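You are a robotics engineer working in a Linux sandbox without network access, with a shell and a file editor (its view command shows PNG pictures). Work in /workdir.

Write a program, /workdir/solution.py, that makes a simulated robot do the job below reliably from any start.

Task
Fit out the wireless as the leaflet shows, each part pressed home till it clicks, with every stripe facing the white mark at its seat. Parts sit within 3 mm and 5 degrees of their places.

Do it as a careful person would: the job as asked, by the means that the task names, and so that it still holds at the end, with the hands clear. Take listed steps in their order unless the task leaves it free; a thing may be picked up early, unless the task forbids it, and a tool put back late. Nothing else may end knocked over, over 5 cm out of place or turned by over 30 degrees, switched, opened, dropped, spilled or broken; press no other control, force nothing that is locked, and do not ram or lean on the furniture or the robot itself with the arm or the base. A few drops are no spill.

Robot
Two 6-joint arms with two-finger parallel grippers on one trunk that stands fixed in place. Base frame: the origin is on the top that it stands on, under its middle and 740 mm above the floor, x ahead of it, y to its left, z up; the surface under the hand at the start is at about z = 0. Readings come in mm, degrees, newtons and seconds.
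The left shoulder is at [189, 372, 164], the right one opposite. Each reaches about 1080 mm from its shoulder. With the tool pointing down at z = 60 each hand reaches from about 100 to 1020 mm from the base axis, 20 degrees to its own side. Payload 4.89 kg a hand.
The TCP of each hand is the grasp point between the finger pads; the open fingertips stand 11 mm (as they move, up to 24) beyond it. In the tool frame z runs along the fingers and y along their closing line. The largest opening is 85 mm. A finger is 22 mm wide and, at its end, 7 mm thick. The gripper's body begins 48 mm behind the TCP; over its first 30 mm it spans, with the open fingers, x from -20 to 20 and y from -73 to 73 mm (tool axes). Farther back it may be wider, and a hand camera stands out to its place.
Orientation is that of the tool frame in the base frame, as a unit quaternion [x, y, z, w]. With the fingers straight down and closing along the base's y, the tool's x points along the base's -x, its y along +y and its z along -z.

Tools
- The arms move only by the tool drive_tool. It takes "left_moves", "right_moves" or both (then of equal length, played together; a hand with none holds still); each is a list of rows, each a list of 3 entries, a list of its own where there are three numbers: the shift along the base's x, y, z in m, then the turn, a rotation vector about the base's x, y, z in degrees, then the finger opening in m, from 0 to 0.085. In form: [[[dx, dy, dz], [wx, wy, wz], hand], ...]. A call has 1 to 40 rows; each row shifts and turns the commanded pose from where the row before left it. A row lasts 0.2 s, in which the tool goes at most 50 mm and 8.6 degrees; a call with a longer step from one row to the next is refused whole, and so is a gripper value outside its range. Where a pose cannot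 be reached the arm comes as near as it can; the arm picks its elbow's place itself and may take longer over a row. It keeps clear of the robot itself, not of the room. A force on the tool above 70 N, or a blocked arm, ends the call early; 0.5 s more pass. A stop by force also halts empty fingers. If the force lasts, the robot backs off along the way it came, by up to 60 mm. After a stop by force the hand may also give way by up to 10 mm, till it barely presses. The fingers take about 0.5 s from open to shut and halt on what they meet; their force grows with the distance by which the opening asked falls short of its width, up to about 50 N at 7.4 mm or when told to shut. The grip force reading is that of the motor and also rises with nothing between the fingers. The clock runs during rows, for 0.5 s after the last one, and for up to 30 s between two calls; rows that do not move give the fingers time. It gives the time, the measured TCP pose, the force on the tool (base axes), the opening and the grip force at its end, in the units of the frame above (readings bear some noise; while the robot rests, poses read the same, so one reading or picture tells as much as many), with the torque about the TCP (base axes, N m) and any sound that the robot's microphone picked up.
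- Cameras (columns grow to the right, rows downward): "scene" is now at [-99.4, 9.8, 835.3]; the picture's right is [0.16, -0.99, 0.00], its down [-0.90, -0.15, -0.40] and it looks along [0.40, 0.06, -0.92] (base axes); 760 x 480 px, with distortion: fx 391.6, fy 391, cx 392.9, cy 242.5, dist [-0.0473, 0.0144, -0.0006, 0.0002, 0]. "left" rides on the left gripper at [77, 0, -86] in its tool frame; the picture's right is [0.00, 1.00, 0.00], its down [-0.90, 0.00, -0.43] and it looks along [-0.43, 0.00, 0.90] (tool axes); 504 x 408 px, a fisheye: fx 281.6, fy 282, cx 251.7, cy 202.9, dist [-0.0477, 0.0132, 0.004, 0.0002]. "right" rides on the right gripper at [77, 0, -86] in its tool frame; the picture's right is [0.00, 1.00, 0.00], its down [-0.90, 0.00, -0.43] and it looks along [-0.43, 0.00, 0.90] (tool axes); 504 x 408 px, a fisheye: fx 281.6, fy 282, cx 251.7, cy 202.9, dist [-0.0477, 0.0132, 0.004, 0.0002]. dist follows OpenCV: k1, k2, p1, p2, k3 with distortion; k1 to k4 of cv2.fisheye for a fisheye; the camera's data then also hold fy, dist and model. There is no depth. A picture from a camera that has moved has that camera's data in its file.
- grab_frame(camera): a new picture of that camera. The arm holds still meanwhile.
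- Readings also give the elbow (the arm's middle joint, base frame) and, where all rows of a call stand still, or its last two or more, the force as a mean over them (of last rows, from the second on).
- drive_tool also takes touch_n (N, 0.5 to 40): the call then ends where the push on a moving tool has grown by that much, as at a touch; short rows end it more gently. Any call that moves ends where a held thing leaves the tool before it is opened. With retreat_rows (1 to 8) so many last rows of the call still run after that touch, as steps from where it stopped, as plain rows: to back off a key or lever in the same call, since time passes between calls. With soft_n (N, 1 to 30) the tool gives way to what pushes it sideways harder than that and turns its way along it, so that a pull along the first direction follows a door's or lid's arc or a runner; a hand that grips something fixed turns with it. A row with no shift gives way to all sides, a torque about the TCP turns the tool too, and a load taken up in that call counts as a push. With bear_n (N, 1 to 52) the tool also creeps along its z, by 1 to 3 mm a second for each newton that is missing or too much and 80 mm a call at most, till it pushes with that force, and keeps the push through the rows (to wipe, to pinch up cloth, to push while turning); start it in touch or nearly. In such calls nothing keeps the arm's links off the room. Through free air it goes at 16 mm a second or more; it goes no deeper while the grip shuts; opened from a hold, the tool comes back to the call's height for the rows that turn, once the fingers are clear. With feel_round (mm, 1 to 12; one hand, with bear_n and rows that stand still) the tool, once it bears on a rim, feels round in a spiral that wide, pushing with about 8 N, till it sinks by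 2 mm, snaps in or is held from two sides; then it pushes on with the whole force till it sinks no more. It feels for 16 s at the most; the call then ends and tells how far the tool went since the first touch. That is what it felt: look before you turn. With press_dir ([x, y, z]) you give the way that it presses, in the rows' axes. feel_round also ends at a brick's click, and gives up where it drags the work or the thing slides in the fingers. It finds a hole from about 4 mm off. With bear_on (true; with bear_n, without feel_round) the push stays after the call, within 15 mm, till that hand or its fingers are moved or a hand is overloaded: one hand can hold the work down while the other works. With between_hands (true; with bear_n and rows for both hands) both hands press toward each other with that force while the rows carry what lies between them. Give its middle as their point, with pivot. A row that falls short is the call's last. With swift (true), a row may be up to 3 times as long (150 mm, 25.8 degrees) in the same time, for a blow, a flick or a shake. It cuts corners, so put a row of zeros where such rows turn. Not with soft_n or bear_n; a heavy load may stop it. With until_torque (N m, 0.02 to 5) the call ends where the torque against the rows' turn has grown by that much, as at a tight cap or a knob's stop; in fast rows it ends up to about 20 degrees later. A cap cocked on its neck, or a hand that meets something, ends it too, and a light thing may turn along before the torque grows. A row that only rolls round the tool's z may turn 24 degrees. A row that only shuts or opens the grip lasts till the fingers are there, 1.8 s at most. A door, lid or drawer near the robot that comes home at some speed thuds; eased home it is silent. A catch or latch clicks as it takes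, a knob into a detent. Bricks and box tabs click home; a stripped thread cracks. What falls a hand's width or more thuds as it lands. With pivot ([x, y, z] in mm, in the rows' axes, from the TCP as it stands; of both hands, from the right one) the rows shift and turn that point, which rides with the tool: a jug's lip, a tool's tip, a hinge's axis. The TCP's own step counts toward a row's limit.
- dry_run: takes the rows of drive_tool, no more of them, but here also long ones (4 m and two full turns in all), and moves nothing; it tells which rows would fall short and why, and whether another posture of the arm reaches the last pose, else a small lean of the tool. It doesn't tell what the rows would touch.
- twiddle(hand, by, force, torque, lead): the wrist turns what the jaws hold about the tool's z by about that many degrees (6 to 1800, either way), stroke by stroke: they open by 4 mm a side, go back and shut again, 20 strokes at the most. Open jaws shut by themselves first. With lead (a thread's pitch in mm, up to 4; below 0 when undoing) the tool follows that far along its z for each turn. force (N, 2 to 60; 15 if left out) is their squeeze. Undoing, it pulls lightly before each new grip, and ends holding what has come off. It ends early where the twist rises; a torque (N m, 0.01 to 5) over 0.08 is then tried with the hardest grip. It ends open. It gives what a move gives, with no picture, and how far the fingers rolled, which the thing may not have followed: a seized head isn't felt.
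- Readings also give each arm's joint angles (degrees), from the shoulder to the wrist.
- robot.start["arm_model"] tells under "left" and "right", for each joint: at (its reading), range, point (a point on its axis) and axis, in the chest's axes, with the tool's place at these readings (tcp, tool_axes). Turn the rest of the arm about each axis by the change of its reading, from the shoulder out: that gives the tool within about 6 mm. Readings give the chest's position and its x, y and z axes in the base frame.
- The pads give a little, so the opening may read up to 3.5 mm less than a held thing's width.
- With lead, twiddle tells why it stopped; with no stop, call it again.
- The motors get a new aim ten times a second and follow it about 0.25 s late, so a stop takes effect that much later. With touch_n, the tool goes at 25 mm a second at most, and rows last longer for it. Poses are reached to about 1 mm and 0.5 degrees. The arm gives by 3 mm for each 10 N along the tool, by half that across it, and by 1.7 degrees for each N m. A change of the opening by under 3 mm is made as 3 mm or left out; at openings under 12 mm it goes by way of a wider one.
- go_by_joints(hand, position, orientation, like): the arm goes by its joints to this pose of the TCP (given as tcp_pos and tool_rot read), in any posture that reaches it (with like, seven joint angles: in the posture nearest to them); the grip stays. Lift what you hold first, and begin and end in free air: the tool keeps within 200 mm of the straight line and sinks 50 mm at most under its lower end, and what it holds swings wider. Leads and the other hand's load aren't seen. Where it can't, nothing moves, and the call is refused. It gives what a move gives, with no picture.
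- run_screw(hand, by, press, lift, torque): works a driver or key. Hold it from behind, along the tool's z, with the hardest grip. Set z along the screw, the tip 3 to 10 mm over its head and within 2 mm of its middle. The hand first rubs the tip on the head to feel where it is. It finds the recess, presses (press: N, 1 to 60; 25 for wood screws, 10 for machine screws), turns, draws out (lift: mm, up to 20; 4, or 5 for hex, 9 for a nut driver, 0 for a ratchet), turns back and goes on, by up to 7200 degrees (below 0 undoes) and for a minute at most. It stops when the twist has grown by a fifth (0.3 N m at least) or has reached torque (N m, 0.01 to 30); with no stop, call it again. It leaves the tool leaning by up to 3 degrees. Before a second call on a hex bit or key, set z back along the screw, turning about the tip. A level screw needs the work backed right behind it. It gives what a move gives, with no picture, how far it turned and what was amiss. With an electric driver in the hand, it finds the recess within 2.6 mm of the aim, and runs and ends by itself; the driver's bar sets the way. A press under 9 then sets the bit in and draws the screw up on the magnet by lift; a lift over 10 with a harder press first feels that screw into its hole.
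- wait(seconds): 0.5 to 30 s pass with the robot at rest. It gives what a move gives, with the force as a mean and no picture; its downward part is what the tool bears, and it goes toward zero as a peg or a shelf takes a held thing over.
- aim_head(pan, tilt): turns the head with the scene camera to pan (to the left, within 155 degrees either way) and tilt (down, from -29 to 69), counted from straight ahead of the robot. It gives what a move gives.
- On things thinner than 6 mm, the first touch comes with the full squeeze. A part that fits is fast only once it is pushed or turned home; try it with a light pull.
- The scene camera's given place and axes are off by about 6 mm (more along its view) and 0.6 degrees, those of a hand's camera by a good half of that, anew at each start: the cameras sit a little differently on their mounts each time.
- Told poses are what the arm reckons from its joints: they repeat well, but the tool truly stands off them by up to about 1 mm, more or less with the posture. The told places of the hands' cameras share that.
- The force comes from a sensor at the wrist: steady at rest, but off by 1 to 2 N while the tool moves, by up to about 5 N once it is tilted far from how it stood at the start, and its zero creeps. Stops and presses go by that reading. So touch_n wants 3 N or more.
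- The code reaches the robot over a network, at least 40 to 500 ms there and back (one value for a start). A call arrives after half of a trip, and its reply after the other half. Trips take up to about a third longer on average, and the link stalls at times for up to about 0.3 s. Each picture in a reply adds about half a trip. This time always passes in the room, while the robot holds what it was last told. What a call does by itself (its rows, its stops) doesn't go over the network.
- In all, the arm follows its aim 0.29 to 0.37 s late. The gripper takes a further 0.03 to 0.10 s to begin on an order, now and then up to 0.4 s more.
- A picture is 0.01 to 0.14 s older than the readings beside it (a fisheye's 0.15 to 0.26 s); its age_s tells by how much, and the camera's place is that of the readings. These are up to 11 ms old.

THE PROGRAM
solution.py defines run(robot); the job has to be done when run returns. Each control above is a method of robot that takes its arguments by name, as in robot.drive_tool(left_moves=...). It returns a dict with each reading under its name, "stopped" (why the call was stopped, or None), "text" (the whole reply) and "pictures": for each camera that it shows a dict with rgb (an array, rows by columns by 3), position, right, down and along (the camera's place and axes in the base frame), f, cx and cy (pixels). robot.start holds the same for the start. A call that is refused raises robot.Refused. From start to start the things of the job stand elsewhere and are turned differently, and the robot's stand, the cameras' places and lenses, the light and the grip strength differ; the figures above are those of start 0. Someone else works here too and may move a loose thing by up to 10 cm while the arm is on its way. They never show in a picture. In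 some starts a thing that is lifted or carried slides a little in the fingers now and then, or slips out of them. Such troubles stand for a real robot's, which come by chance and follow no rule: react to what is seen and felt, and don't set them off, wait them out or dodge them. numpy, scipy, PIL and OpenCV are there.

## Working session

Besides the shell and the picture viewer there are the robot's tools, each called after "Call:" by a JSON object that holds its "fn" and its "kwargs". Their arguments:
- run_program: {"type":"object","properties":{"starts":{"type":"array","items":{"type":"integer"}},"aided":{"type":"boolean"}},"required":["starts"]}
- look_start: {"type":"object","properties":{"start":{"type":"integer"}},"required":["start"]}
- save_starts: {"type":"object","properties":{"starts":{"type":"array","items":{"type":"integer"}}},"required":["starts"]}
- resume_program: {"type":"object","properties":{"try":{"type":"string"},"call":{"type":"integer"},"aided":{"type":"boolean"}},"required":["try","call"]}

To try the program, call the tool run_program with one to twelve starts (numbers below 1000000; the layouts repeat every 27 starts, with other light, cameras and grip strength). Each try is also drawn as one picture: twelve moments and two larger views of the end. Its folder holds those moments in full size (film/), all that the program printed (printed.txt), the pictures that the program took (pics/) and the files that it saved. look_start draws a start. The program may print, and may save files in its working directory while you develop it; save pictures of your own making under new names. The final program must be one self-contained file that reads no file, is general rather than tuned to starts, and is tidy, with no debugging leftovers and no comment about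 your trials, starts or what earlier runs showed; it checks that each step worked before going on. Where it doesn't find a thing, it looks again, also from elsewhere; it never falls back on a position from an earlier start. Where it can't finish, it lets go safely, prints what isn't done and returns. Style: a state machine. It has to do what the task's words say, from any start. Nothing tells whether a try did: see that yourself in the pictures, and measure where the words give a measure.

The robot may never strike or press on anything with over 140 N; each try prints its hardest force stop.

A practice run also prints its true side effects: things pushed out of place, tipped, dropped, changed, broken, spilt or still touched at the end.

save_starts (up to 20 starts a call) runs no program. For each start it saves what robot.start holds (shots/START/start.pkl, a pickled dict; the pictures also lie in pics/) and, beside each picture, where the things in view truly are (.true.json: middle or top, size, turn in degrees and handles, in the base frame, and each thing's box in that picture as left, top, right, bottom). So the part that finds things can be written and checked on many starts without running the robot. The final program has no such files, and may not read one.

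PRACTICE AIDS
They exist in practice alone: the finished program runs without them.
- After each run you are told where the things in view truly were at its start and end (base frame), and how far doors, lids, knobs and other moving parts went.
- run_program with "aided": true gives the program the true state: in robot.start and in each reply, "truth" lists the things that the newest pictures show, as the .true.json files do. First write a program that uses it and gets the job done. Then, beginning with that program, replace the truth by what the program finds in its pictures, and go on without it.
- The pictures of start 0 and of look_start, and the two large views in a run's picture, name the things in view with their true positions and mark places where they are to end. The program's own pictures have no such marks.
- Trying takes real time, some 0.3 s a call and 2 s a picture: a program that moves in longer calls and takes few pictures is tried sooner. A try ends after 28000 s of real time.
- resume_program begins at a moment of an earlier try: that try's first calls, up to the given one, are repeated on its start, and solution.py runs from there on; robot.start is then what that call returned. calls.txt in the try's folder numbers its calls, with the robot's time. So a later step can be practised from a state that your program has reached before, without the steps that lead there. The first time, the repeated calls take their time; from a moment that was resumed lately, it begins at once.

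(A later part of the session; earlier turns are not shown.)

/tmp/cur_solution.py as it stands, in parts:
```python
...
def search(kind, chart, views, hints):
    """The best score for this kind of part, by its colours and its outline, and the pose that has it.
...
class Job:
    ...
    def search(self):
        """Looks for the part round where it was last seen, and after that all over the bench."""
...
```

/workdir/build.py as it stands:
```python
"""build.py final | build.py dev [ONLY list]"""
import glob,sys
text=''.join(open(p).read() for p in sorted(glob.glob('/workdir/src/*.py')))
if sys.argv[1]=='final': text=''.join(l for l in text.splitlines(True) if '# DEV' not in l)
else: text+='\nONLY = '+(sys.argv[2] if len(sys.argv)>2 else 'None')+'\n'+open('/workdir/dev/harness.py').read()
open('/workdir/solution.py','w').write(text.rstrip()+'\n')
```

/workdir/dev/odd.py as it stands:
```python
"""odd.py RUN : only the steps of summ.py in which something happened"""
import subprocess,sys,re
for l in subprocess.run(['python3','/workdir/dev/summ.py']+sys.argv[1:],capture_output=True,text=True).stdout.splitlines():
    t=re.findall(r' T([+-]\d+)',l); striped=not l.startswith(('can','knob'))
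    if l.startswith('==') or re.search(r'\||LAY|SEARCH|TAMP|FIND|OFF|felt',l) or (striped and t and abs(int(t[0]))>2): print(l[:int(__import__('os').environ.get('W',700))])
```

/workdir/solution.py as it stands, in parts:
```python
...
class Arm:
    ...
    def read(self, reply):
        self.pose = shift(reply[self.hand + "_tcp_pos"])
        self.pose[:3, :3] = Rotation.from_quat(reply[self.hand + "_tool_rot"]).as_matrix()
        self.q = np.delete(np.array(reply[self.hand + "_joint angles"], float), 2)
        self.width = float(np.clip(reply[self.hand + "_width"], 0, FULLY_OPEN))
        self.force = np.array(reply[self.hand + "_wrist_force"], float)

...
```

Call:
{"fn": "run_program", "kwargs": {"starts": [211,170,171,172,173,174,175,176], "aided": true}}

```text
start 211: the program ran to its end; ended at 1274 s after 642 calls; force stops 0; side effects: none; picture: runs/045_start211/film.png
truly, at the start (base frame, mm): wireless case middle [316.0, 80.0, 33.0], turned -175.0 degrees; red valve middle [486.0, 280.0, 15.0], turned 43.0 degrees; gold valve middle [247.0, 526.0, 15.0], turned -160.0 degrees; grey valve middle [344.0, 273.0, 18.0], turned -6.0 degrees; clear valve middle [451.0, -179.0, 19.0], turned 147.0 degrees; blue valve middle [259.0, -397.0, 17.0], turned -57.0 degrees; green coil middle [428.0, 310.0, 15.0], turned 179.0 degrees; screening can middle [81.0, 156.0, 22.0], turned 123.0 degrees; orange coil middle [374.0, -225.0, 15.0], turned 49.0 degrees; screening can middle [308.0, -87.0, 22.0], turned -146.0 degrees; fluted knob middle [355.0, 357.0, 9.0], turned 96.0 degrees; fluted knob middle [369.0, -306.0, 9.0], turned 7.0 degrees; tuning dial middle [493.0, -293.0, 11.0], turned 0.0 degrees; wireless leaflet middle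 [625.0, 35.0, 133.0], turned -90.0 degrees; coffer lid middle [645.0, -425.0, 59.0], turned to -0.0 degrees (shut 0.0, open 100.0); spares coffer middle [646.0, -425.0, 28.0], turned -84.0 degrees
truly, at the end (base frame, mm): wireless case middle [316.0, 80.0, 33.0], turned -175.0 degrees; red valve middle [440.0, 39.0, 97.0], turned -175.0 degrees; gold valve middle [380.0, 34.0, 101.0], turned -175.0 degrees; grey valve middle [321.0, 29.0, 104.0], turned -175.0 degrees; clear valve middle [261.0, 23.0, 107.0], turned -175.0 degrees; blue valve middle [201.0, 18.0, 102.0], turned -175.0 degrees; screening can middle [193.0, 110.0, 88.0], turned -97.0 degrees; orange coil middle [193.0, 110.0, 84.0], turned -173.0 degrees; screening can middle [432.0, 131.0, 88.0], turned -45.0 degrees; fluted knob middle [372.0, 130.0, 63.0], turned 110.0 degrees; fluted knob middle [252.0, 120.0, 63.0], turned 78.0 degrees; tuning dial middle [313.0, 120.0, 65.0], turned -175.0 degrees; wireless leaflet middle [625.0, 35.0, 133.0], turned -90.0 degrees; long valve rack middle [266.0, 350.0, 11.0], turned -90.0 degrees
truly, parts that move: coffer lid turns from 0 (shut) to 100 (open) degrees: -0 at the start, -0 to -0 on the way, -0 at the end
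end 1273.7 cpu 72 MB 240

start 170: the program ran to its end; ended at 1273 s after 619 calls; force stops 0; side effects: none; picture: runs/045_start170/film.png
truly, at the start (base frame, mm): wireless case middle [336.0, 35.0, 33.0], turned -90.0 degrees; red valve middle [352.0, 317.0, 15.0], turned 122.0 degrees; gold valve middle [350.0, 453.0, 15.0], turned 161.0 degrees; grey valve middle [174.0, 135.0, 18.0], turned -131.0 degrees; clear valve middle [424.0, -392.0, 19.0], turned -169.0 degrees; blue valve middle [159.0, -84.0, 17.0], turned 142.0 degrees; green coil middle [484.0, 233.0, 15.0], turned 169.0 degrees; screening can middle [60.0, 253.0, 22.0], turned 147.0 degrees; orange coil middle [448.0, -187.0, 15.0], turned -24.0 degrees; screening can middle [488.0, -91.0, 22.0], turned 4.0 degrees; fluted knob middle [340.0, 254.0, 9.0], turned 117.0 degrees; fluted knob middle [456.0, -276.0, 9.0], turned 72.0 degrees; tuning dial middle [110.0, -243.0, 11.0], turned 129.0 degrees; wireless leaflet middle [625.0, 35.0, 133.0], turned -90.0 degrees; coffer lid middle [645.0, -425.0, 59.0], turned to -0.0 degrees (shut 0.0, open 100.0); long valve rack middle [266.0, 350.0, 11.0], turned -90.0 degrees
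truly, at the end (base frame, mm): wireless case middle [336.0, 35.0, 33.0], turned -90.0 degrees; red valve middle [388.0, 155.0, 97.0], turned -90.0 degrees; gold valve middle [388.0, 95.0, 101.0], turned -90.0 degrees; grey valve middle [388.0, 35.0, 104.0], turned -90.0 degrees; clear valve middle [388.0, -25.0, 107.0], turned -88.0 degrees; blue valve middle [388.0, -85.0, 102.0], turned -89.0 degrees; screening can middle [296.0, 155.0, 88.0], turned -130.0 degrees; screening can middle [296.0, -85.0, 88.0], turned 150.0 degrees; fluted knob middle [291.0, 95.0, 63.0], turned 86.0 degrees; fluted knob middle [291.0, -25.0, 63.0], turned 66.0 degrees; tuning dial middle [296.0, 35.0, 65.0], turned -91.0 degrees; wireless leaflet middle [625.0, 35.0, 133.0], turned -90.0 degrees; short valve rack middle [266.0, -265.0, 11.0], turned -90.0 degrees
truly, parts that move: coffer lid turns from 0 (shut) to 100 (open) degrees: -0 at the start, -0 to -0 on the way, -0 at the end
end 1272.9 cpu 68 MB 247

start 171: the program ran to its end; ended at 1556 s after 693 calls; force stops 0; side effects: none; picture: runs/045_start171/film.png
truly, at the start (base frame, mm): wireless case middle [391.0, -45.0, 33.0], turned -86.0 degrees; red valve middle [180.0, 228.0, 15.0], turned 94.0 degrees; gold valve middle [427.0, 390.0, 15.0], turned -33.0 degrees; grey valve middle [222.0, 398.0, 18.0], turned 156.0 degrees; clear valve middle [136.0, -102.0, 19.0], turned -105.0 degrees; blue valve middle [438.0, -514.0, 17.0], turned -87.0 degrees; green coil middle [424.0, 280.0, 15.0], turned 116.0 degrees; screening can middle [421.0, 186.0, 22.0], turned -73.0 degrees; orange coil middle [542.0, -305.0, 15.0], turned -54.0 degrees; screening can middle [403.0, -294.0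, 22.0], turned 146.0 degrees; fluted knob middle [353.0, 284.0, 9.0], turned -64.0 degrees; fluted knob middle [196.0, -248.0, 9.0], turned 155.0 degrees; tuning dial middle [320.0, -466.0, 11.0], turned -110.0 degrees; wireless leaflet middle [626.0, -21.0, 133.0], turned -91.0 degrees; coffer lid middle [645.0, -475.0, 59.0], turned to -0.0 degrees (shut 0.0, open 100.0); spares coffer middle [646.0, -475.0, 28.0], turned -84.0 degrees
truly, at the end (base frame, mm): wireless case middle [391.0, -45.0, 33.0], turned -86.0 degrees; red valve middle [433.0, 78.0, 97.0], turned -84.0 degrees; gold valve middle [438.0, 18.0, 101.0], turned -86.0 degrees; grey valve middle [442.0, -41.0, 104.0], turned -85.0 degrees; clear valve middle [447.0, -101.0, 107.0], turned -86.0 degrees; blue valve middle [452.0, -161.0, 102.0], turned -86.0 degrees; screening can middle [341.0, 71.0, 88.0], turned -106.0 degrees; screening can middle [360.0, -168.0, 88.0], turned 95.0 degrees; fluted knob middle [341.0, 11.0, 63.0], turned -55.0 degrees; fluted knob middle [350.0, -109.0, 63.0], turned -136.0 degrees; tuning dial middle [351.0, -48.0, 65.0], turned -86.0 degrees; wireless leaflet middle [626.0, -21.0, 133.0], turned -91.0 degrees; short valve rack middle [266.0, -315.0, 11.0], turned -90.0 degrees
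truly, parts that move: coffer lid turns from 0 (shut) to 100 (open) degrees: -0 at the start, -0 to -0 on the way, -0 at the end
end 1555.7 cpu 76 MB 249

start 172: the program ran to its end; ended at 1347 s after 610 calls; force stops 0; side effects: none; picture: runs/045_start172/film.png
truly, at the start (base frame, mm): wireless case middle [336.0, 35.0, 33.0], turned -90.0 degrees; red valve middle [378.0, 346.0, 15.0], turned 103.0 degrees; gold valve middle [188.0, 300.0, 15.0], turned 46.0 degrees; grey valve middle [168.0, 244.0, 18.0], turned 107.0 degrees; clear valve middle [450.0, -178.0, 19.0], turned -83.0 degrees; blue valve middle [198.0, -132.0, 17.0], turned -179.0 degrees; green coil middle [488.0, 298.0, 15.0], turned 99.0 degrees; screening can middle [377.0, 262.0, 22.0], turned 29.0 degrees; orange coil middle [506.0, -298.0, 15.0], turned -151.0 degrees; screening can middle [343.0, -186.0, 22.0], turned -178.0 degrees; fluted knob middle [499.0, 355.0, 9.0], turned 107.0 degrees; fluted knob middle [376.0, -285.0, 9.0], turned 77.0 degrees; tuning dial middle [153.0, -272.0, 11.0], turned -7.0 degrees; wireless leaflet middle [630.0, 30.0, 133.0], turned -90.0 degrees; coffer lid middle [645.0, -425.0, 59.0], turned to -0.0 degrees (shut 0.0, open 100.0); spares coffer middle [646.0, -425.0, 28.0], turned -84.0 degrees
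truly, at the end (base frame, mm): wireless case middle [336.0, 35.0, 33.0], turned -90.0 degrees; red valve middle [388.0, 155.0, 97.0], turned -90.0 degrees; gold valve middle [388.0, 95.0, 101.0], turned -90.0 degrees; grey valve middle [388.0, 35.0, 104.0], turned -90.0 degrees; clear valve middle [388.0, -25.0, 107.0], turned -89.0 degrees; blue valve middle [388.0, -85.0, 102.0], turned -89.0 degrees; screening can middle [296.0, 155.0, 88.0], turned 21.0 degrees; screening can middle [296.0, -85.0, 88.0], turned 91.0 degrees; fluted knob middle [291.0, 95.0, 63.0], turned 57.0 degrees; fluted knob middle [291.0, -25.0, 63.0], turned 42.0 degrees; tuning dial middle [296.0, 35.0, 65.0], turned -90.0 degrees; wireless leaflet middle [630.0, 30.0, 133.0], turned -90.0 degrees; short valve rack middle [266.0, -265.0, 11.0], turned -90.0 degrees
truly, parts that move: coffer lid turns from 0 (shut) to 100 (open) degrees: -0 at the start, -0 to -0 on the way, -0 at the end
end 1346.5 cpu 60 MB 250

start 173: the program ran to its end; ended at 1263 s after 632 calls; force stops 0; side effects: none; picture: runs/045_start173/film.png
truly, at the start (base frame, mm): wireless case middle [342.0, -164.0, 33.0], turned -86.0 degrees; red valve middle [183.0, -130.0, 15.0], turned -16.0 degrees; gold valve middle [239.0, 325.0, 15.0], turned 110.0 degrees; grey valve middle [179.0, 149.0, 18.0], turned -166.0 degrees; clear valve middle [59.0, -208.0, 19.0], turned 175.0 degrees; blue valve middle [434.0, -577.0, 17.0], turned -108.0 degrees; green coil middle [82.0, 249.0, 15.0], turned 96.0 degrees; screening can middle [468.0, 235.0, 22.0], turned 22.0 degrees; orange coil middle [410.0, -431.0, 15.0], turned -139.0 degrees; screening can middle [257.0, -616.0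, 22.0], turned 144.0 degrees; fluted knob middle [368.0, 103.0, 9.0], turned 11.0 degrees; fluted knob middle [104.0, -304.0, 9.0], turned 101.0 degrees; tuning dial middle [345.0, -658.0, 11.0], turned -17.0 degrees; wireless leaflet middle [633.0, -179.0, 133.0], turned -90.0 degrees; long valve rack middle [266.0, 150.0, 11.0], turned -90.0 degrees
truly, at the end (base frame, mm): wireless case middle [342.0, -164.0, 33.0], turned -86.0 degrees; red valve middle [385.0, -40.0, 97.0], turned -85.0 degrees; gold valve middle [389.0, -100.0, 101.0], turned -85.0 degrees; grey valve middle [394.0, -160.0, 104.0], turned -86.0 degrees; clear valve middle [398.0, -220.0, 107.0], turned -86.0 degrees; blue valve middle [403.0, -279.0, 102.0], turned -86.0 degrees; screening can middle [293.0, -47.0, 88.0], turned -166.0 degrees; screening can middle [311.0, -286.0, 88.0], turned 84.0 degrees; fluted knob middle [292.0, -107.0, 63.0], turned -43.0 degrees; fluted knob middle [301.0, -227.0, 63.0], turned 159.0 degrees; tuning dial middle [302.0, -167.0, 65.0], turned -86.0 degrees; wireless leaflet middle [633.0, -179.0, 133.0], turned -90.0 degrees; short valve rack middle [266.0, -465.0, 11.0], turned -90.0 degrees
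truly, parts that move: coffer lid turns from 0 (shut) to 100 (open) degrees: -0 at the start, -0 to -0 on the way, -0 at the end
end 1262.9 cpu 64 MB 238

start 174: the program ran to its end; ended at 1226 s after 591 calls; force stops 0; side effects: none; picture: runs/045_start174/film.png
truly, at the start (base frame, mm): wireless case middle [320.0, 20.0, 33.0], turned -88.0 degrees; red valve middle [176.0, 42.0, 15.0], turned 103.0 degrees; gold valve middle [185.0, 331.0, 15.0], turned -33.0 degrees; grey valve middle [170.0, 107.0, 18.0], turned -43.0 degrees; clear valve middle [453.0, -254.0, 19.0], turned -140.0 degrees; blue valve middle [356.0, -400.0, 17.0], turned 27.0 degrees; green coil middle [318.0, 536.0, 15.0], turned -131.0 degrees; screening can middle [360.0, 259.0, 22.0], turned -53.0 degrees; orange coil middle [478.0, 13.0, 15.0], turned 120.0 degrees; screening can middle [362.0, -315.0, 22.0], turned -59.0 degrees; fluted knob middle [452.0, 396.0, 9.0], turned 129.0 degrees; fluted knob middle [127.0, -171.0, 9.0], turned -99.0 degrees; tuning dial middle [534.0, -430.0, 11.0], turned 6.0 degrees; coffer lid middle [645.0, -425.0, 59.0], turned to -0.0 degrees (shut 0.0, open 100.0); wireless leaflet middle [625.0, 35.0, 133.0], turned -90.0 degrees; spares coffer middle [646.0, -425.0, 28.0], turned -84.0 degrees
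truly, at the end (base frame, mm): wireless case middle [320.0, 20.0, 33.0], turned -88.0 degrees; red valve middle [367.0, 142.0, 97.0], turned -87.0 degrees; gold valve middle [369.0, 82.0, 101.0], turned -87.0 degrees; grey valve middle [372.0, 22.0, 104.0], turned -88.0 degrees; clear valve middle [374.0, -38.0, 107.0], turned -87.0 degrees; blue valve middle [376.0, -98.0, 102.0], turned -88.0 degrees; screening can middle [275.0, 138.0, 88.0], turned 72.0 degrees; screening can middle [284.0, -102.0, 88.0], turned 16.0 degrees; fluted knob middle [277.0, -42.0, 63.0], turned 42.0 degrees; fluted knob middle [272.0, 78.0, 63.0], turned -62.0 degrees; tuning dial middle [280.0, 18.0, 65.0], turned -87.0 degrees; short valve rack middle [266.0, -265.0, 11.0], turned -90.0 degrees; wireless leaflet middle [625.0, 35.0, 133.0], turned -90.0 degrees
truly, parts that move: coffer lid turns from 0 (shut) to 100 (open) degrees: -0 at the start, -0 to -0 on the way, -0 at the end
end 1226.0 cpu 58 MB 241

start 175: the program ran to its end; ended at 1219 s after 583 calls; force stops 0; side effects: none; picture: runs/045_start175/film.png
truly, at the start (base frame, mm): wireless case middle [336.0, -65.0, 33.0], turned -90.0 degrees; red valve middle [392.0, 320.0, 15.0], turned -157.0 degrees; gold valve middle [165.0, 34.0, 15.0], turned -117.0 degrees; grey valve middle [454.0, 266.0, 18.0], turned 58.0 degrees; clear valve middle [495.0, -494.0, 19.0], turned 154.0 degrees; blue valve middle [248.0, -519.0, 17.0], turned 91.0 degrees; green coil middle [342.0, 199.0, 15.0], turned -76.0 degrees; screening can middle [407.0, 148.0, 22.0], turned 96.0 degrees; orange coil middle [347.0, -546.0, 15.0], turned 163.0 degrees; screening can middle [150.0, -122.0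, 22.0], turned 86.0 degrees; fluted knob middle [474.0, 57.0, 9.0], turned 155.0 degrees; fluted knob middle [445.0, -300.0, 9.0], turned 103.0 degrees; tuning dial middle [380.0, -307.0, 11.0], turned -157.0 degrees; wireless leaflet middle [630.0, -48.0, 133.0], turned -91.0 degrees; coffer lid middle [645.0, -525.0, 59.0], turned to -0.0 degrees (shut 0.0, open 100.0); spares coffer middle [646.0, -525.0, 28.0], turned -84.0 degrees
truly, at the end (base frame, mm): wireless case middle [336.0, -65.0, 33.0], turned -90.0 degrees; red valve middle [388.0, 55.0, 97.0], turned -90.0 degrees; gold valve middle [388.0, -5.0, 101.0], turned -90.0 degrees; grey valve middle [388.0, -65.0, 104.0], turned -89.0 degrees; clear valve middle [388.0, -125.0, 107.0], turned -91.0 degrees; blue valve middle [388.0, -185.0, 102.0], turned -90.0 degrees; screening can middle [296.0, 55.0, 88.0], turned 100.0 degrees; screening can middle [296.0, -185.0, 88.0], turned 150.0 degrees; fluted knob middle [291.0, -5.0, 63.0], turned -174.0 degrees; fluted knob middle [291.0, -125.0, 63.0], turned 107.0 degrees; tuning dial middle [296.0, -65.0, 65.0], turned -90.0 degrees; short valve rack middle [266.0, -365.0, 11.0], turned -90.0 degrees
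truly, parts that move: coffer lid turns from 0 (shut) to 100 (open) degrees: -0 at the start, -0 to -0 on the way, -0 at the end
end 1219.0 cpu 65 MB 250

start 176: the program ran to its end; ended at 1497 s after 621 calls; force stops 0; side effects: none; picture: runs/045_start176/film.png
truly, at the start (base frame, mm): wireless case middle [336.0, 135.0, 33.0], turned -90.0 degrees; red valve middle [186.0, 504.0, 15.0], turned -43.0 degrees; gold valve middle [184.0, 346.0, 15.0], turned -69.0 degrees; grey valve middle [183.0, 282.0, 18.0], turned 169.0 degrees; clear valve middle [315.0, -350.0, 19.0], turned 43.0 degrees; blue valve middle [467.0, -9.0, 17.0], turned 158.0 degrees; green coil middle [272.0, 602.0, 15.0], turned -142.0 degrees; screening can middle [356.0, 496.0, 22.0], turned 168.0 degrees; orange coil middle [359.0, -232.0, 15.0], turned -164.0 degrees; screening can middle [396.0, -132.0, 22.0], turned 128.0 degrees; fluted knob middle [419.0, 583.0, 9.0], turned -63.0 degrees; fluted knob middle [496.0, -213.0, 9.0], turned -6.0 degrees; tuning dial middle [150.0, -273.0, 11.0], turned -7.0 degrees; stall preserve middle [491.0, 1026.0, 53.0], turned -91.0 degrees; stall preserve middle [479.0, 1108.0, 53.0], turned -103.0 degrees; wireless leaflet middle [625.0, 135.0, 133.0], turned -90.0 degrees
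truly, at the end (base frame, mm): wireless case middle [336.0, 135.0, 33.0], turned -90.0 degrees; red valve middle [388.0, 255.0, 97.0], turned -90.0 degrees; gold valve middle [388.0, 195.0, 101.0], turned -89.0 degrees; grey valve middle [388.0, 135.0, 104.0], turned -91.0 degrees; clear valve middle [388.0, 75.0, 107.0], turned -90.0 degrees; blue valve middle [388.0, 15.0, 102.0], turned -90.0 degrees; screening can middle [296.0, 255.0, 88.0], turned 20.0 degrees; screening can middle [296.0, 15.0, 88.0], turned -150.0 degrees; fluted knob middle [291.0, 195.0, 63.0], turned -77.0 degrees; fluted knob middle [291.0, 75.0, 63.0], turned 39.0 degrees; tuning dial middle [296.0, 135.0, 65.0], turned -89.0 degrees; long valve rack middle [266.0, 450.0, 11.0], turned -90.0 degrees; wireless leaflet middle [625.0, 135.0, 133.0], turned -90.0 degrees
truly, parts that move: coffer lid turns from 0 (shut) to 100 (open) degrees: -0 at the start, -0 to -0 on the way, -0 at the end
end 1496.4 cpu 69 MB 244
```

```bash
cd /workdir; grep -H -E "PRESS|STOP|HEARD|SHORT" runs/045*/trace.txt | cut -c1-220; python3 dev/odd.py 045 2>&1 | cut -c1-220 | head -60; grep -H TRUTH runs/045*/trace.txt | awk '{print}' | cut -c1-120 | python3 -c "
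import sys,re
w=0
for l in sys.stdin:
    m=re.search(r'\[(.*)\] yaw (\S+) tilt (\S+)',l)
    v=[float(x) for x in m.group(1).split()]
    if max(map(abs,v))>2.5: print(l.strip())
"
```

```text
runs/045_start176/trace.txt:   STOP stopped in row 11 (left hand): the held thing left the tool; the commanded pose is now the measured one 771.2
runs/045_start211/trace.txt:   STOP stopped in row 7 (right hand): the held thing left the tool; the commanded pose is now the measured one 975.9
== 045_start170
grey v #40 r0.54 r0.46 |#43 pass_to_top: the grey valve is not plainly seen in the hand| FIND_IN_HAND |#45 found 0.62 4| r0.47 s h2.5 K-0.2 F25.7 i-0.9 T+0
blue v #57 s h14.6 h14.6 felt 2.3 [3. 1.] K2.2 F24.3 i1.1 T+1
can    #101 r0.51 |#105 pass_to_top: the can is not plainly seen in the hand| FIND_IN_HAND |#107 found 0.63 1| r0.49 h15.9 h15.9 felt 0.6 [-0.8 -0.8] snap i0.0 T-40
== 045_start171
clear  #64 r0.53 s PASS_BACK s |#82 lower: the case is not where it was| s h12.5 h2.7 K-2.0 F25.1 i0.8 T+0
orange #101 |#102 grasp: the fingers missed the orange coil| s PASS_BACK s h2.3 K0.4 F22. i0.7 T+0
== 045_start172
gold v #29 s h11.8 h11.8 felt 1.4 [0.4 0.3] K-1.2 F34. i0.1 T+0
orange #85 |#86 grasp: the fingers missed the orange coil| s h2.6 K1.3 F33. i-0.9 T-1
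can    #98 h14.4 h14.4 felt -0.8 [ 2.4 -0.4] snap i0.0 T+111
== 045_start173
dial   #126 |#129 lower: the case is not where it was| h2.0 sk 2.0 [ 0.2 -0.1 2.4] a0.5 F31.8 i-0.4 T+0
== 045_start174
can    #105 LAY_DOWN h14.0 h1.0 F16.9 i0.0 T+104
== 045_start175
dial   #118 h10.8 h10.2 felt 1.9 [-1.6 -0.5] sk 2.6 [-0.3 -0.4 3.6] a-0.8 F22.2 i0.3 T+0
== 045_start176
green  #73 |#75 STOP stopped in row 11 (left hand): the held thing left the tool; the commanded pose is now the measured one 771.2| |#75 pass_to_top: a part slipped out of the left hand| SEARCH |#75 fallen [317. 559.  34
can    #106 h13.6 h13.6 felt -1.7 [0.3 0.6] snap i0.0 T+110
== 045_start211
red va #17 r0.45 FIND_IN_HAND |#19 found 0.94 85| |#22 pass_to_top: the hands can't meet| LAY_DOWN s h1.1 K-0.9 F21.8 i0.4 T+0
can    #110 |#113 STOP stopped in row 7 (right hand): the held thing left the tool; the commanded pose is now the measured one 975.9| |#113 pass_to_top: a part slipped out of the right hand| SEARCH |#113 fallen [157. 296
dial   #131 h12.2 h12.2 felt 1.7 [-0.9 1.6] sk 3.1 [0.2 0.6 3.6] a-2.2 a0.1 F20.6 i0.1 T+0
knob   #143 h8.2 h7.0 h3.3 TAMP F35.5 i0.0 T-107
```

```bash
cd /workdir && cat src/m_job.py
```

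```text
# ---------------------------------------------------------------- the job

@dataclass
class Step:
    """A part and its seat, as the leaflet shows them."""
    kind: Kind
    place: str
    foot: tuple  # where the part's foot ends, in the case's frame
    entry: float  # how far above that it first meets its seat
    fetches: Part = None  # if the step is only to bring this part nearer

    @property
    def seat(self):
        return shift(self.foot)


def plug_step(kind, place, socket):
    return Step(kind, place, (*SOCKETS[socket], SOCKET_TOP - BASE_LOW), BASE_LOW)


STEPS = [plug_step(RED, "V1", 0), plug_step(GOLD, "V2", 1), plug_step(GREY, "V3", 2),
         plug_step(BLUE, "V5", 4), plug_step(CLEAR, "V4", 3),
         plug_step(GREEN, "LONG", 5), plug_step(ORANGE, "MEDIUM", 6),
         Step(CAN, "LONG", (*SOCKETS[5], PLATE), 67), Step(CAN, "MEDIUM", (*SOCKETS[6], PLATE), 67),
         Step(DIAL, "its shaft", (*SHAFTS[0], 54), 12),
         Step(KNOB, "VOLUME", (*SHAFTS[1], 54), 12), Step(KNOB, "TONE", (*SHAFTS[2], 54), 12)]
MOST_TROUBLES = 10  # for one step
IN_SEAT = 4.5  # a part that comes this near to its seat has surely gone in
MAYBE_IN_SEAT = 9.5  # one that is stopped up to here may have, if it has slid down in the fingers
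DETENT = 1.5  # how far above its seat a part stands before the click
KEY_PLAY = 15.7  # how far a plug turns to each side in its socket before the click
KEY_DOUBT = 1.5  # how far off the feel of one end of that play may be


class Job:
    """The state machine: each state is a method that returns the next one."""

    def __init__(self, robot):
        self.bench = Bench()
        self.body = Body(robot, self.bench)
        self.lookout = Lookout(self.body, self.bench)
        self.bench.parts = [Part(step.kind) for step in STEPS]
        self.to_do, self.done, self.fetched = list(STEPS), [], []
        self.step = self.part = self.hold = self.arm = self.grip = None
        self.last_seen = self.seat_tool = self.free_force = self.trouble = self.stuck = None
        self.only_moving = self.surely_in = self.has_swung = False
        self.troubles = self.searches = self.moves = self.misses = 0
        self.empty_places, self.fallen = [], set()  # places where a part was not; kinds that may rest in any way

    def run(self):
        state = self.start
        while state:
            try:
                state = state()
            except (Trouble, self.body.robot.Refused) as trouble:
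                print(f"{state.__name__}: {trouble}")
                self.troubles += 1
                if isinstance(trouble, Lost):
                    self.lose_part()
                self.trouble, self.stuck = trouble, state
                state = self.finish if self.troubles > MOST_TROUBLES + 5 else self.recover

    # -- getting to know the bench

    def start(self):
        for arm in self.body.arms:
            self.bench.make_room_for(arm.balls()[0])
            self.body.glide(arm, shift(Z * (SURVEY_HEIGHT - arm.pose[2, 3])) @ arm.pose)
        return self.survey

    def survey(self):
        bench = self.bench
        views = self.lookout.tour()
        score, (x, y, yaw) = Map(views, PLATE, WHOLE_BENCH, 5).best(CASE_PATTERN, 15, np.arange(0, 360, 8))
        if score < 0.5:
            raise Trouble("the case was not found")
        bench.case = upright([x, y, 0], yaw)
        bench.find_fixtures(views, FIXTURES[:1])
        bench.unexplored = bench.unexplored[LEAFLET in bench.fixtures:]
        views += self.lookout.calibrate()
        bench.find_fixtures(views, FIXTURES)
        bench.find_parts(views, WITHIN_REACH, bench.parts)
        bench.unexplored = bench.unexplored[:-1]
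        return self.plan_ahead

    def plan_ahead(self):
        """Seated valves may bar an arm's swing; a part that would then be hard to reach is fetched first."""
        bench, arms = self.bench, self.body.arms
        for arm in arms:
            arm.find_stop([solid for step in STEPS for solid in step.kind.solids(bench.case @ step.seat)])
        for step, part in zip(STEPS, bench.parts):
            if part.pose is not None and part not in self.fetched and max(arm.stop for arm in arms) > JOINT_LOW[0]:
                above = frame(part.middle, -Z) @ spins([0, 90])
                if not any(arm.at_ease(arm.reach(above), 8).any() for arm in arms):
                    self.to_do.insert(0, replace(step, fetches=part))
                    self.fetched.append(part)
        return self.next_step

    def next_step(self):
        if not self.to_do:
            return self.finish
        self.step = step = self.to_do.pop(0)
        self.troubles = self.searches = self.moves = self.misses = 0
        self.empty_places, self.has_swung = [], False
        self.body.forget_shunned()
        self.body.left.caution = self.body.right.caution = 0.0
        if step.kind is CAN and not step.fetches and step.place not in [coil.place for coil in self.done]:
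            return self.next_step
        seat = transform(self.bench.case, step.foot)
        self.part = step.fetches or min((part for part in self.bench.loose_parts() if part.kind is step.kind),
                                        key=lambda part: part.distance(seat) + 2000 * (part.pose is None))
        self.last_seen = seat if self.part.pose is None else self.part.middle
        return self.approach

    def lose_part(self):
        if self.part.pose is not None:
            self.last_seen = self.part.middle
            self.empty_places.append(cylinder(shift(self.last_seen), -30, 30, 25))
        self.part.pose = None

    def note_fall(self, point):
        """The part may have come to rest in any way, somewhere round this point."""
        self.part.pose = self.part.seat = self.hold = None
        self.last_seen, self.searches = point, 0
        self.fallen.add(self.part.kind)

    def search(self):
        """Looks for the part round where it was last seen, and after that all over the bench."""
        bench, lookout, self.searches = self.bench, self.lookout, self.searches + 1
        if self.searches % 2:
            target, area = np.append(self.last_seen[:2], PLATE), area_round(self.last_seen, 230)
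            views = [lookout.view_of(target, [290])]
            self.check_case(views[0])
            bench.find_parts_near(views[0], self.last_seen, 230, self.empty_places)
            views += lookout.views_round(target, 290) if self.part.kind in self.fallen else []
        else:
            self.raise_hands()
            views, area = lookout.tour(), WITHIN_REACH
            lookout.find_case_again()
            bench.find_fixtures(views, FIXTURES)
            bench.find_parts(views, area, bench.loose_parts(), self.empty_places)
            if self.part.pose is None:
                self.fallen.add(self.part.kind)
        if self.part.kind in self.fallen:
            lookout.find_fallen(self.part, views, area, self.empty_places)
        if not self.searches % 2:
            self.empty_places = []
            if self.part.pose is None:
                raise Trouble(f"the {self.part.kind.name} was not found")
        return self.approach

    def check_case(self, view):
        """Makes sure of the case's place. Returns whether it is where it was."""
        stayed = self.lookout.case_stayed(view, self.hold.kind.solids(self.hold.place) if self.hold else ())
        if not stayed:
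            self.lookout.find_case_again()
        return stayed

    # -- picking up

    @property
    def hover(self):
        """How far above its seat a part clears all that stands on the case."""
        tops = [part.seat[2, 3] + part.kind.length for part in self.bench.parts if part.seat is not None]
        return max(tops + [SOCKET_TOP + 20]) + 32 - self.step.foot[2]

    def seatings(self, arm, held, width, any_yaw, gap=2.0):
        """Tool poses that seat a part which is held so, and the cost of each."""
        tools = self.bench.case @ self.step.seat @ spins(range(0, 360, 10) if any_yaw else [0]) @ inverse(held)
        return tools, seat_costs(arm, self.bench, tools, width, self.hover, gap)

    def can_seat(self, arm, grip, any_yaw, gap=2.0):
        """Whether the arm can seat a part that it holds so, even if that turns out to be turned a little."""
        helds = inverse(grip.tool) @ spins([0] if any_yaw else [0, -6, 6])
        return all(np.isfinite(self.seatings(arm, held, grip.width, any_yaw, gap)[1]).any() for held in helds)

    def plan_pick(self):
        """An arm and a grip that lead on to the seat, or else ones that bring the part into the open."""
        part, kind, arms = self.part, self.part.kind, self.body.arms
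        best = partial(plan_pick, bench=self.bench, part=part, favoured=self.grip)
        if self.step.fetches or part.mouth_unknown or part.toppled:
            plan = None
        elif kind.lies:
            givers = [arm for arm in arms if self.can_seat(arm.other, top_grip(kind, 0), True)]
            plan = givers and best(givers, grips=pick_grips(kind, True, self.has_swung))
        else:
            seats, grips = partial(self.can_seat, any_yaw=not kind.striped), pick_grips(kind, True)
            plan = best(arms, grips=grips, useful=partial(seats, gap=6.0)) or best(arms, grips=grips, useful=seats)
        self.only_moving = not plan
        if plan:
            return plan
        usual = turning_grips(part) if part.toppled else pick_grips(kind, False)
        for freeing, gap in ((False, 2.0), (False, -1.5), (True, 2.0), (True, -1.5), (False, -5.0), (True, -5.0)):
            plan = best(arms, grips=freeing_grips(kind) if freeing else usual, least_gap=gap)
            if plan:
                return plan
        self.body.forget_shunned()
        raise Lost(f"no grip on the {kind.name}")

    def go_over_part(self):
        """Brings a hand over the part, for the best grip to which there is a way."""
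        for _ in range(4):
            self.arm, self.grip = self.plan_pick()
            goal = self.part.pose @ self.grip.tool
            self.body.set_opening(self.arm, self.grip.opening)
            with contextlib.suppress(NoWay):
                return self.body.travel(self.arm, goal @ shift(-Z * APPROACH), rest=3, then=goal)
        raise NoWay(f"no free way to the {self.part.kind.name}")

    def approach(self):
        """Has a close look at the part from where its grip begins; in case of doubt, also from above."""
        bench, part = self.bench, self.part
        if part.pose is None:
            return self.search
        if part.mouth_unknown and not (self.step.fetches or part.astray):
            self.lookout.find_mouth(part)
        self.go_over_part()
        view = self.body.look(self.arm)
        if part not in bench.find_parts_near(view, part.middle) or not part.shows_in(view, SURELY):
            if part not in bench.find_parts_near(self.lookout.view_of(part.middle, [280]), part.middle):
                raise Lost(f"the {part.kind.name} is not where it was")
            self.go_over_part()
        return self.grasp

    def grasp(self):
        body, part, kind = self.body, self.part, self.part.kind
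        was_only_moving = self.only_moving
        arm, grip = self.plan_pick()
        goal = part.pose @ grip.tool
        above = goal @ shift(-Z * APPROACH)
        move, rotvec = np.linalg.norm(difference(arm.pose, above), axis=1)
        if arm is not self.arm or move > 45 or rotvec > 35 or self.only_moving > was_only_moving:
            self.moves += 1
            if self.moves > 3:
                self.moves = 0
                raise Trouble(f"the {kind.name} is seen at another place each time")
            return self.approach
        body.set_opening(arm, grip.opening)
        body.glide(arm, above)
        body.glide(arm, goal @ shift(-Z * 45), rest=1)
        if body.feel(arm, goal, 6) and np.linalg.norm(arm.pose[:3, 3] - goal[:3, 3]) > 3:
            self.miss(arm, goal, f"a finger met something beside the {kind.name}")
        self.hold = take(body, arm, kind, grip, not kind.lies)
        if self.hold is None:
            self.miss(arm, goal, f"the fingers missed the {kind.name}")
        if part.astray and body.feel(arm, goal @ shift(-Z * 20), 7):
            self.hold = None
            let_go(body, arm, 12)
            raise Lost(f"what was taken for the {kind.name} does not come up")
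        self.last_seen, part.pose = part.middle, None
        body.glide(arm, above, rest=3)
        if self.look_at_hold() < PLAINLY and kind.lies:
            body.glide(arm, shift(Z * 50) @ above)
            return self.find_in_hand
        return self.carry_on()

    def miss(self, arm, goal, why):
        """A grip has failed: it is not tried again, and each third time the part is looked for elsewhere."""
        arm.shunned.append(joint_angles(arm.hand, goal)[0])
        self.misses += 1
        raise Trouble(why) if self.misses % 3 else Lost(why)

    def carry_on(self):
        """The state that comes next for a part in the hand."""
        hold = self.hold
        if self.only_moving:
            return self.lay_down
        if not hold.kind.lies:
            return self.come_over_seat
        if not hold.from_top:
            return self.pass_to_top
        return self.measure if angle_between(hold.pose[:3, 2], -Z) < 15 else self.pass_back

    def look_at_hold(self):
        """Has the hand's own camera tell how it holds the part. Returns how plainly it shows."""
        hold, view = self.hold, self.body.look(self.hold.arm)
        if hold.kind.lies:
            return hold.refit([view], (1, 1, 4, 3, 3), np.outer([-12, 12, -24, 24], Z))
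        score = hold.refit([view], (1.5, 1.5, 0.7, 0.5, 0.5), np.outer([-6, 6], hold.pose[0, :3]))
        if hold.kind is DIAL:
            hold.pose = inverse(hold.arm.pose) @ dial_turned(view, hold.place)[0]
        return score

    def find_in_hand(self):
        axis = self.hold.pose[:3, 2]
        find_in_hand(self.body, self.hold)
        self.has_swung |= angle_between(self.hold.pose[:3, 2], axis) > 20
        return self.carry_on()

    # -- from hand to hand

    def pass_part(self, grips, to_top):
        giver = self.hold.arm
        self.hold = pass_on(self.body, self.hold, grips, to_top)
        self.body.glide(giver, giver.pose @ shift(-Z * APPROACH), rest=1)

    def pass_to_top(self):
        """The other hand takes the part by its top; if the stripe is known, so that it can seat it."""
        hold, taker = self.hold, self.hold.arm.other
        side = bearing(inverse(hold.pose)[:3, 2])
        grips = [top_grip(hold.kind, side + roll) for roll in range(0, 360, 30)]
        for grip, roll in zip(grips, range(0, 360, 30)):
            grip.cost = 4 * abs(np.cos(np.radians(roll)))
        if hold.stripe_known:
            grips = [grip for grip in grips if self.can_seat(taker, grip, False)]
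        self.pass_part(grips, True)
        return self.measure

    def pass_back(self):
        """The other hand takes the part by its foot, so that it can be taken anew or laid down."""
        kind, ways = self.hold.kind, itertools.product(range(0, 360, 30), (False, True))
        self.pass_part([cross_grip(kind, foot_height(kind), side, flip) for side, flip in ways], False)
        return self.lay_down if self.only_moving or self.troubles > MOST_TROUBLES else self.pass_to_top

    def measure(self):
        measure(self.body, self.hold)
        self.body.forget_shunned()
        return self.come_over_seat

    def lay_down(self):
        """Lays the part on free wood."""
        body, hold, arm = self.body, self.hold, self.hold.arm
        if hold.from_top and hold.kind.lies:
            return self.pass_back
        places = plan_resting(arm, self.bench, hold.kind, hold.pose, self.last_seen)
        body.travel_to_any((arm, shift(Z * APPROACH) @ place @ inverse(hold.pose)) for place in places)
        body.feel(arm, shift(-Z * (APPROACH + 6)) @ arm.pose, 4)
        self.part.pose, self.hold = hold.kind.resting(*hold.kind.place_of(hold.place)), None
        self.part.mouth_known = False
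        let_go(body, arm, 16)
        body.glide(arm, arm.pose @ shift(-Z * APPROACH))
        body.forget_shunned()
        self.troubles += 1
        if self.step.fetches or self.troubles > MOST_TROUBLES:
            return self.next_step
        if not hold.kind.lies:
            self.note_fall(self.part.middle)
        return self.approach

    def set_down(self):
        """Lowers the part by feel, however it sits in the hand, and lets it go; if there is a way, on free wood."""
        body, arm, solids = self.body, self.hold.arm, self.bench.solids()
        tools = free_places(self.bench, self.last_seen) @ frame(Z * 160, -Z)
        q = arm.reach(tools, -140)
        roomy = in_order(arm.travel_cost(q), lambda batch: arm.fits(q[batch], solids, TRANSIT_GAP))
        with contextlib.suppress(NoWay):
            body.travel_to_any((arm, tools[i]) for i in roomy)
        body.feel(arm, shift(-Z * arm.pose[2, 3]) @ arm.pose, 4)
        self.note_fall(arm.pose[:3, 3].copy())
        let_go(body, arm, 16)
        self.raise_hands()
        return self.approach if self.troubles <= MOST_TROUBLES else self.next_step

    # -- seating

    def come_over_seat(self):
        body, hold, arm = self.body, self.hold, self.hold.arm
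        tools, costs = self.seatings(arm, hold.pose, hold.width, not hold.kind.striped)
        if not np.isfinite(costs).any():
            self.troubles += 1
            return self.pass_back if hold.kind.lies else self.lay_down
        self.seat_tool = inverse(self.bench.case) @ tools[costs.argmin()]
        body.travel(arm, self.over_seat(self.hover), rest=3, then=self.over_seat(0))
        if not self.check_case(body.look(arm)):
            self.troubles += 1
            return self.come_over_seat if self.troubles <= MOST_TROUBLES else self.recover
        return self.lower

    def over_seat(self, height):
        return shift(Z * height) @ self.bench.case @ self.seat_tool

    def height_over_seat(self):
        return self.hold.arm.pose[2, 3] - self.over_seat(0)[2, 3]

    def lower(self):
        """Lowers the part by feel till it stands in its seat."""
        body, arm, name, entry = self.body, self.hold.arm, self.hold.kind.name, self.step.entry
        if body.feel(arm, self.over_seat(entry + 12), 7):
            raise Trouble(f"the {name} met something above its seat")
        body.run_rows(arm, [], rest=1)
        if not self.lookout.case_stayed(body.look(arm), self.hold.kind.solids(self.hold.place)) and self.troubles < 2:
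            raise Trouble("the case is not where it was")
        body.settle(arm, self.over_seat(entry + 12))
        body.heard, self.free_force, self.surely_in = "", arm.force, False
        for _ in range(3):
            height = self.height_over_seat()
            body.feel(arm, shift(-Z * (height + 4)) @ arm.pose, 5)
            print('touch at', round(self.height_over_seat(), 1), arm.force, body.heard)  # DEV
            if body.clicked() or not IN_SEAT < self.height_over_seat() < height - 1:
                break
        if body.clicked():
            return self.press
        on_rim = self.height_over_seat() > (MAYBE_IN_SEAT if self.hold.kind.lies else IN_SEAT)
        return self.feel_round if on_rim else self.align

    def feel_round(self):
        """Feels for the seat round where the part has met its rim."""
        body, arm, height = self.body, self.hold.arm, self.height_over_seat()
        body.run_rows(arm, [], rest=3, bear_n=10, feel_round=6, press_dir=[0, 0, -1])
        print('felt', round(self.height_over_seat(), 1), np.round(arm.pose[:2, 3] - self.over_seat(0)[:2, 3], 1), body.heard)  # DEV
        if body.clicked():
            return self.press
        if self.hold.kind is CAN and self.height_over_seat() > self.step.entry - 5:
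            self.only_moving = True  # it may be the wrong way up, so it is laid down and looked at anew
        if self.height_over_seat() > MAYBE_IN_SEAT:
            raise Trouble(f"the {self.hold.kind.name} does not go in")
        self.surely_in = self.height_over_seat() < height - 5
        return self.align

    def align(self):
        """Turns the stripe to the mark; after the click that can't be done."""
        self.surely_in |= self.height_over_seat() < IN_SEAT or self.hold.kind is CAN
        if self.hold.kind.striped:
            self.body.ease_off(self.hold.arm, self.free_force)
            return self.centre_key if self.hold.kind.plugs else self.turn_dial
        return self.press

    def centre_key(self):
        """Feels how far the plug's key lets it turn to each side, and turns it to the middle of that play."""
        body, arm = self.body, self.hold.arm
        axis, start, solids = transform(self.bench.case, self.step.foot), arm.pose, self.bench.solids()
        axis[:2] += (arm.pose - self.over_seat(0))[:2, 3]

        def turned():
            return difference(start, arm.pose)[1][2]

        middles, middle = [], 0.0
        for way in (1, -1):
            turns = spins(middle + way * np.array([0, 7, 14, 21]))
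            q = joint_angles(arm.hand, shift(axis) @ turns @ shift(-axis) @ start)
            if not np.all(np.ptp(q, 0) < 60) or not arm.fits(q, solids, 1.0, hand_balls(arm.width)).all():
                continue
            if not body.swivel(arm, axis, middle + 9 * way - turned(), 3.0, rest=1, until_torque=0.3):
                body.swivel(arm, axis, -4 * way, rest=2)
            if body.swivel(arm, axis, 15 * way, 0.4, rest=1, until_torque=0.3):
                raise Trouble(f"the {self.hold.kind.name}'s key is not in its keyway")
            middles.append(turned() - way * KEY_PLAY)
            middle, self.surely_in = np.mean(middles), True
            print('key', round(turned(), 1), np.round(arm.force - self.free_force, 1))  # DEV
        print('keymid', round(middle, 1))  # DEV
        if middles and np.ptp(middles) > 9:
            raise Trouble(f"the {self.hold.kind.name} has turned in the fingers")
        doubt = KEY_DOUBT / max(len(middles), 1)
        body.swivel(arm, axis, middle - np.clip(middle, -doubt, doubt) - turned(), rest=3)
        return self.press

    def bear_on_skirt(self):
        """Takes the dial anew with the fingertips on its skirt; if it slid under the push, it would also roll."""
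        body, hold, arm = self.body, self.hold, self.hold.arm
        place = hold.place
        place[2, 3] = self.step.foot[2] + DETENT
        lowest = bounds(place_balls(arm.pose, hand_balls(hold.width)))[0][0, 2]
        let_go(body, arm, 6)
        body.run_rows(arm, [(Z * (place[2, 3] + SKIRT - 1 - lowest) / 3, np.zeros(3))] * 3, rest=1)
        body.set_opening(arm, 0)
        hold.pose = inverse(arm.pose) @ place
        arm.load = hold.kind.balls(hold.pose)
        print('skirt', round(lowest - place[2, 3] - SKIRT, 1), np.round(arm.force - self.free_force, 1), body.heard)  # DEV

    def turn_dial(self):
        """Turns the dial on its shaft till the hand's camera shows its stripe at the mark."""
        if self.surely_in:
            self.bear_on_skirt()
        for _ in range(4):
            self.look_at_hold()
            off = wrap(bearing(self.bench.case[:3, 0]) - bearing(self.hold.place[:3, 0]))
            print('align', round(off, 1))  # DEV
            if abs(off) < 1.2 or self.body.clicked():
                return self.press
            self.body.swivel(self.hold.arm, self.hold.place[:3, 3], off, rest=3)
        raise Trouble("the dial does not turn to its mark")

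    def press(self):
        """Presses the part home and lets it go."""
        body, arm = self.body, self.hold.arm
        if not body.push_home(arm, self.free_force, 2.5) and not self.surely_in:
            raise Shifted(f"the {self.hold.kind.name} does not click")
        self.part.seat, self.hold, self.arm = self.step.seat, None, arm
        let_go(body, arm, RELEASE)
        body.glide(arm, shift(Z * 85) @ arm.pose, rest=1)
        return self.inspect if body.clicked() else self.tamp

    def tamp(self):
        """Presses on the top of a part that stands in its seat, with the fingers shut."""
        body, arm, kind = self.body, self.arm, self.part.kind
        tools, costs = self.seatings(arm, inverse(frame(Z * (kind.length + fingertip(0) + 12), -Z)), 0, True)
        above = tools[costs.argmin()]
        body.set_opening(arm, 0)
        body.travel(arm, shift(Z * 40) @ above)
        body.feel(arm, shift(-Z * 18) @ above, 5)
        body.push_home(arm, self.free_force, 6.0)
        body.glide(arm, shift(Z * 60) @ above)
        body.set_opening(arm, 40)
        return self.inspect

    def inspect(self):
        """Checks the click, the seat and the stripe. A part that has neither clicked nor shows there has fallen."""
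        name, turned = self.part.kind.name, self.look_at_seat()
        if not self.body.clicked():
            if turned is None:
                self.note_fall(transform(self.bench.case, self.step.foot))
                raise Trouble(f"the {name} is not in its seat")
            print(f"Not done: the {name} has not clicked at {self.step.place}")
        if turned is not None and abs(turned) > 5:
            print(f"Not done: the {name}'s stripe is {abs(turned):.0f} degrees off its mark")
        self.done.append(self.step)
        return self.plan_ahead

    def look_at_seat(self):
        """Looks at the seated part, if possible from the side of its mark.

        Returns by how much its stripe is off the mark, or None if no view shows the part there.
        """
        kind, part = self.part.kind, self.part
        for sides in ((0, -20, 20), (-50, 50), (120, 180, 240)):
            pose = self.bench.case @ part.seat
            leans = (50, 40, 25) if kind.lies else (10, 20, 30)
            sights = np.concatenate([leaning(lean, bearing(-pose[:3, 1]) + np.array(sides)) for lean in leans])
            try:
                view = self.lookout.view_of(transform(pose, Z * min(35, kind.length)), [190, 230], sights,
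                                            np.repeat([0, 300, 900], len(sides)))
            except NoWay:
                continue
            self.check_case(view)
            pose = self.bench.case @ part.seat
            fitted, share = fit_outline(kind, [(view, WORLD)], pose, (1, 1, 3, 1, 1))
            print('inspect', kind.name, round(share, 2), np.round((inverse(pose) @ fitted)[:3, 3], 1), round(stripe_off(kind, view, fitted), 1))  # DEV
            if share > 0.3:
                return stripe_off(kind, view, fitted)
        return None

    # -- when something goes wrong, and at the end

    def raise_hands(self):
        """Draws each hand that stands low back along its fingers, or straight up from the case."""
        for arm in self.body.arms:
            if solid_gap(arm.balls()[:, ALL_LINKS:], self.bench.solids())[0] < TRANSIT_GAP:
                near_case = case_solids(self.bench.case)[0].distance(arm.pose[:3, 3] * [1, 1, 0]) < 0
                self.body.glide(arm, shift(Z * self.hover if near_case else -arm.pose[:3, 2] * APPROACH) @ arm.pose)

    def recover(self):
        body, hold = self.body, self.hold
        body.run_rows(body.left, [], rest=2)
        if hold and not len(hold.arm.load):
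            self.note_fall(hold.kind.middle(hold.place))
        for arm in body.arms:
            if self.stuck in (self.measure, self.find_in_hand):  # the next look is to have another background
                arm.shunned.append(arm.q)
            if arm.opening == 0 and not (self.hold and self.hold.arm is arm):
                let_go(body, arm, 12 if arm.width > 10 else 40)
        if self.step is None:
            return self.survey if self.troubles <= MOST_TROUBLES else self.finish
        self.raise_hands()
        if self.hold is None and self.troubles > MOST_TROUBLES:
            return self.next_step
        if self.part.seat is not None:
            return self.inspect if body.clicked() else self.tamp
        if self.hold is None:
            return self.approach
        if isinstance(self.trouble, Shifted) and self.troubles <= MOST_TROUBLES:
            self.only_moving |= self.troubles % 3 == 0
            return self.find_in_hand if hold.kind.lies else self.lay_down
        if self.troubles > MOST_TROUBLES + 2 or isinstance(self.trouble, NoWay) and self.stuck == self.lay_down:
            return self.set_down
        fell_short = any(arm.caution for arm in body.arms)
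        no_pass = isinstance(self.trouble, NoWay) and self.stuck == self.pass_to_top and not fell_short
        if self.troubles > MOST_TROUBLES or self.troubles % 3 == 0 or no_pass:
            return self.lay_down
        if not hold.kind.lies:
            self.look_at_hold()
        return self.carry_on()

    def finish(self):
        """Sets down what is still held, takes the hands clear and tells what is not done."""
        try:
            if self.hold:
                self.set_down()
            self.raise_hands()
            for arm in self.body.arms:
                with contextlib.suppress(NoWay):
                    self.body.travel(arm, shift(Z * max(SURVEY_HEIGHT - arm.pose[2, 3], 0)) @ arm.pose)
        except (Trouble, self.body.robot.Refused) as trouble:
            print(f"finish: {trouble}")
        for step in STEPS:
            if step not in self.done:
                print(f"Not done: {step.kind.name} at {step.place}")
        return None


def run(robot):
    Job(robot).run()
```

```bash
cd /workdir && python3 build.py final && cp solution.py final_046.py && python3 - <<'E'
import ast,re,collections
src=open('solution.py').read()
t=ast.parse(src)
print('lines',len(src.splitlines()),'long',[i+1 for i,l in enumerate(src.splitlines()) if len(l)>120])
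print('DEV' in src, 'open(' in src, 'truth' in src, 'pickle' in src)
words=collections.Counter(re.findall(r'[A-Za-z_]\w*',src))
defs=[]
for n in ast.walk(t):
    if isinstance(n,(ast.FunctionDef,ast.ClassDef)): defs.append(n.name)
    if isinstance(n,ast.Name) and isinstance(n.ctx,ast.Store): defs.append(n.id)
    if isinstance(n,ast.Attribute) and isinstance(n.ctx,ast.Store): defs.append(n.attr)
    if isinstance(n,ast.arg): defs.append(n.arg)
    if isinstance(n,ast.alias): defs.append((n.asname or n.name))
print('once',sorted({d for d in defs if words[d]<2}))
print([l for l in src.splitlines() if 'print(' in l])
print([l for l in src.splitlines() if re.search(r'(?i)\b(trial|run \d|start \d|layout|earlier|debug|todo)\b',l)])
E
python3 -m pyflakes solution.py 2>&1 | head
```

```text
lines 2874 long []
False False False False
once ['__post_init__']
['                print(f"{state.__name__}: {trouble}")', '            print(f"Not done: the {name} has not clicked at {self.step.place}")', '            print(f"Not done: the {name}\'s stripe is {abs(turned):.0f} degrees off its mark")', '            print(f"finish: {trouble}")', '                print(f"Not done: {step.kind.name} at {step.place}")']
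[]
python3.13: No module named pyflakes
```

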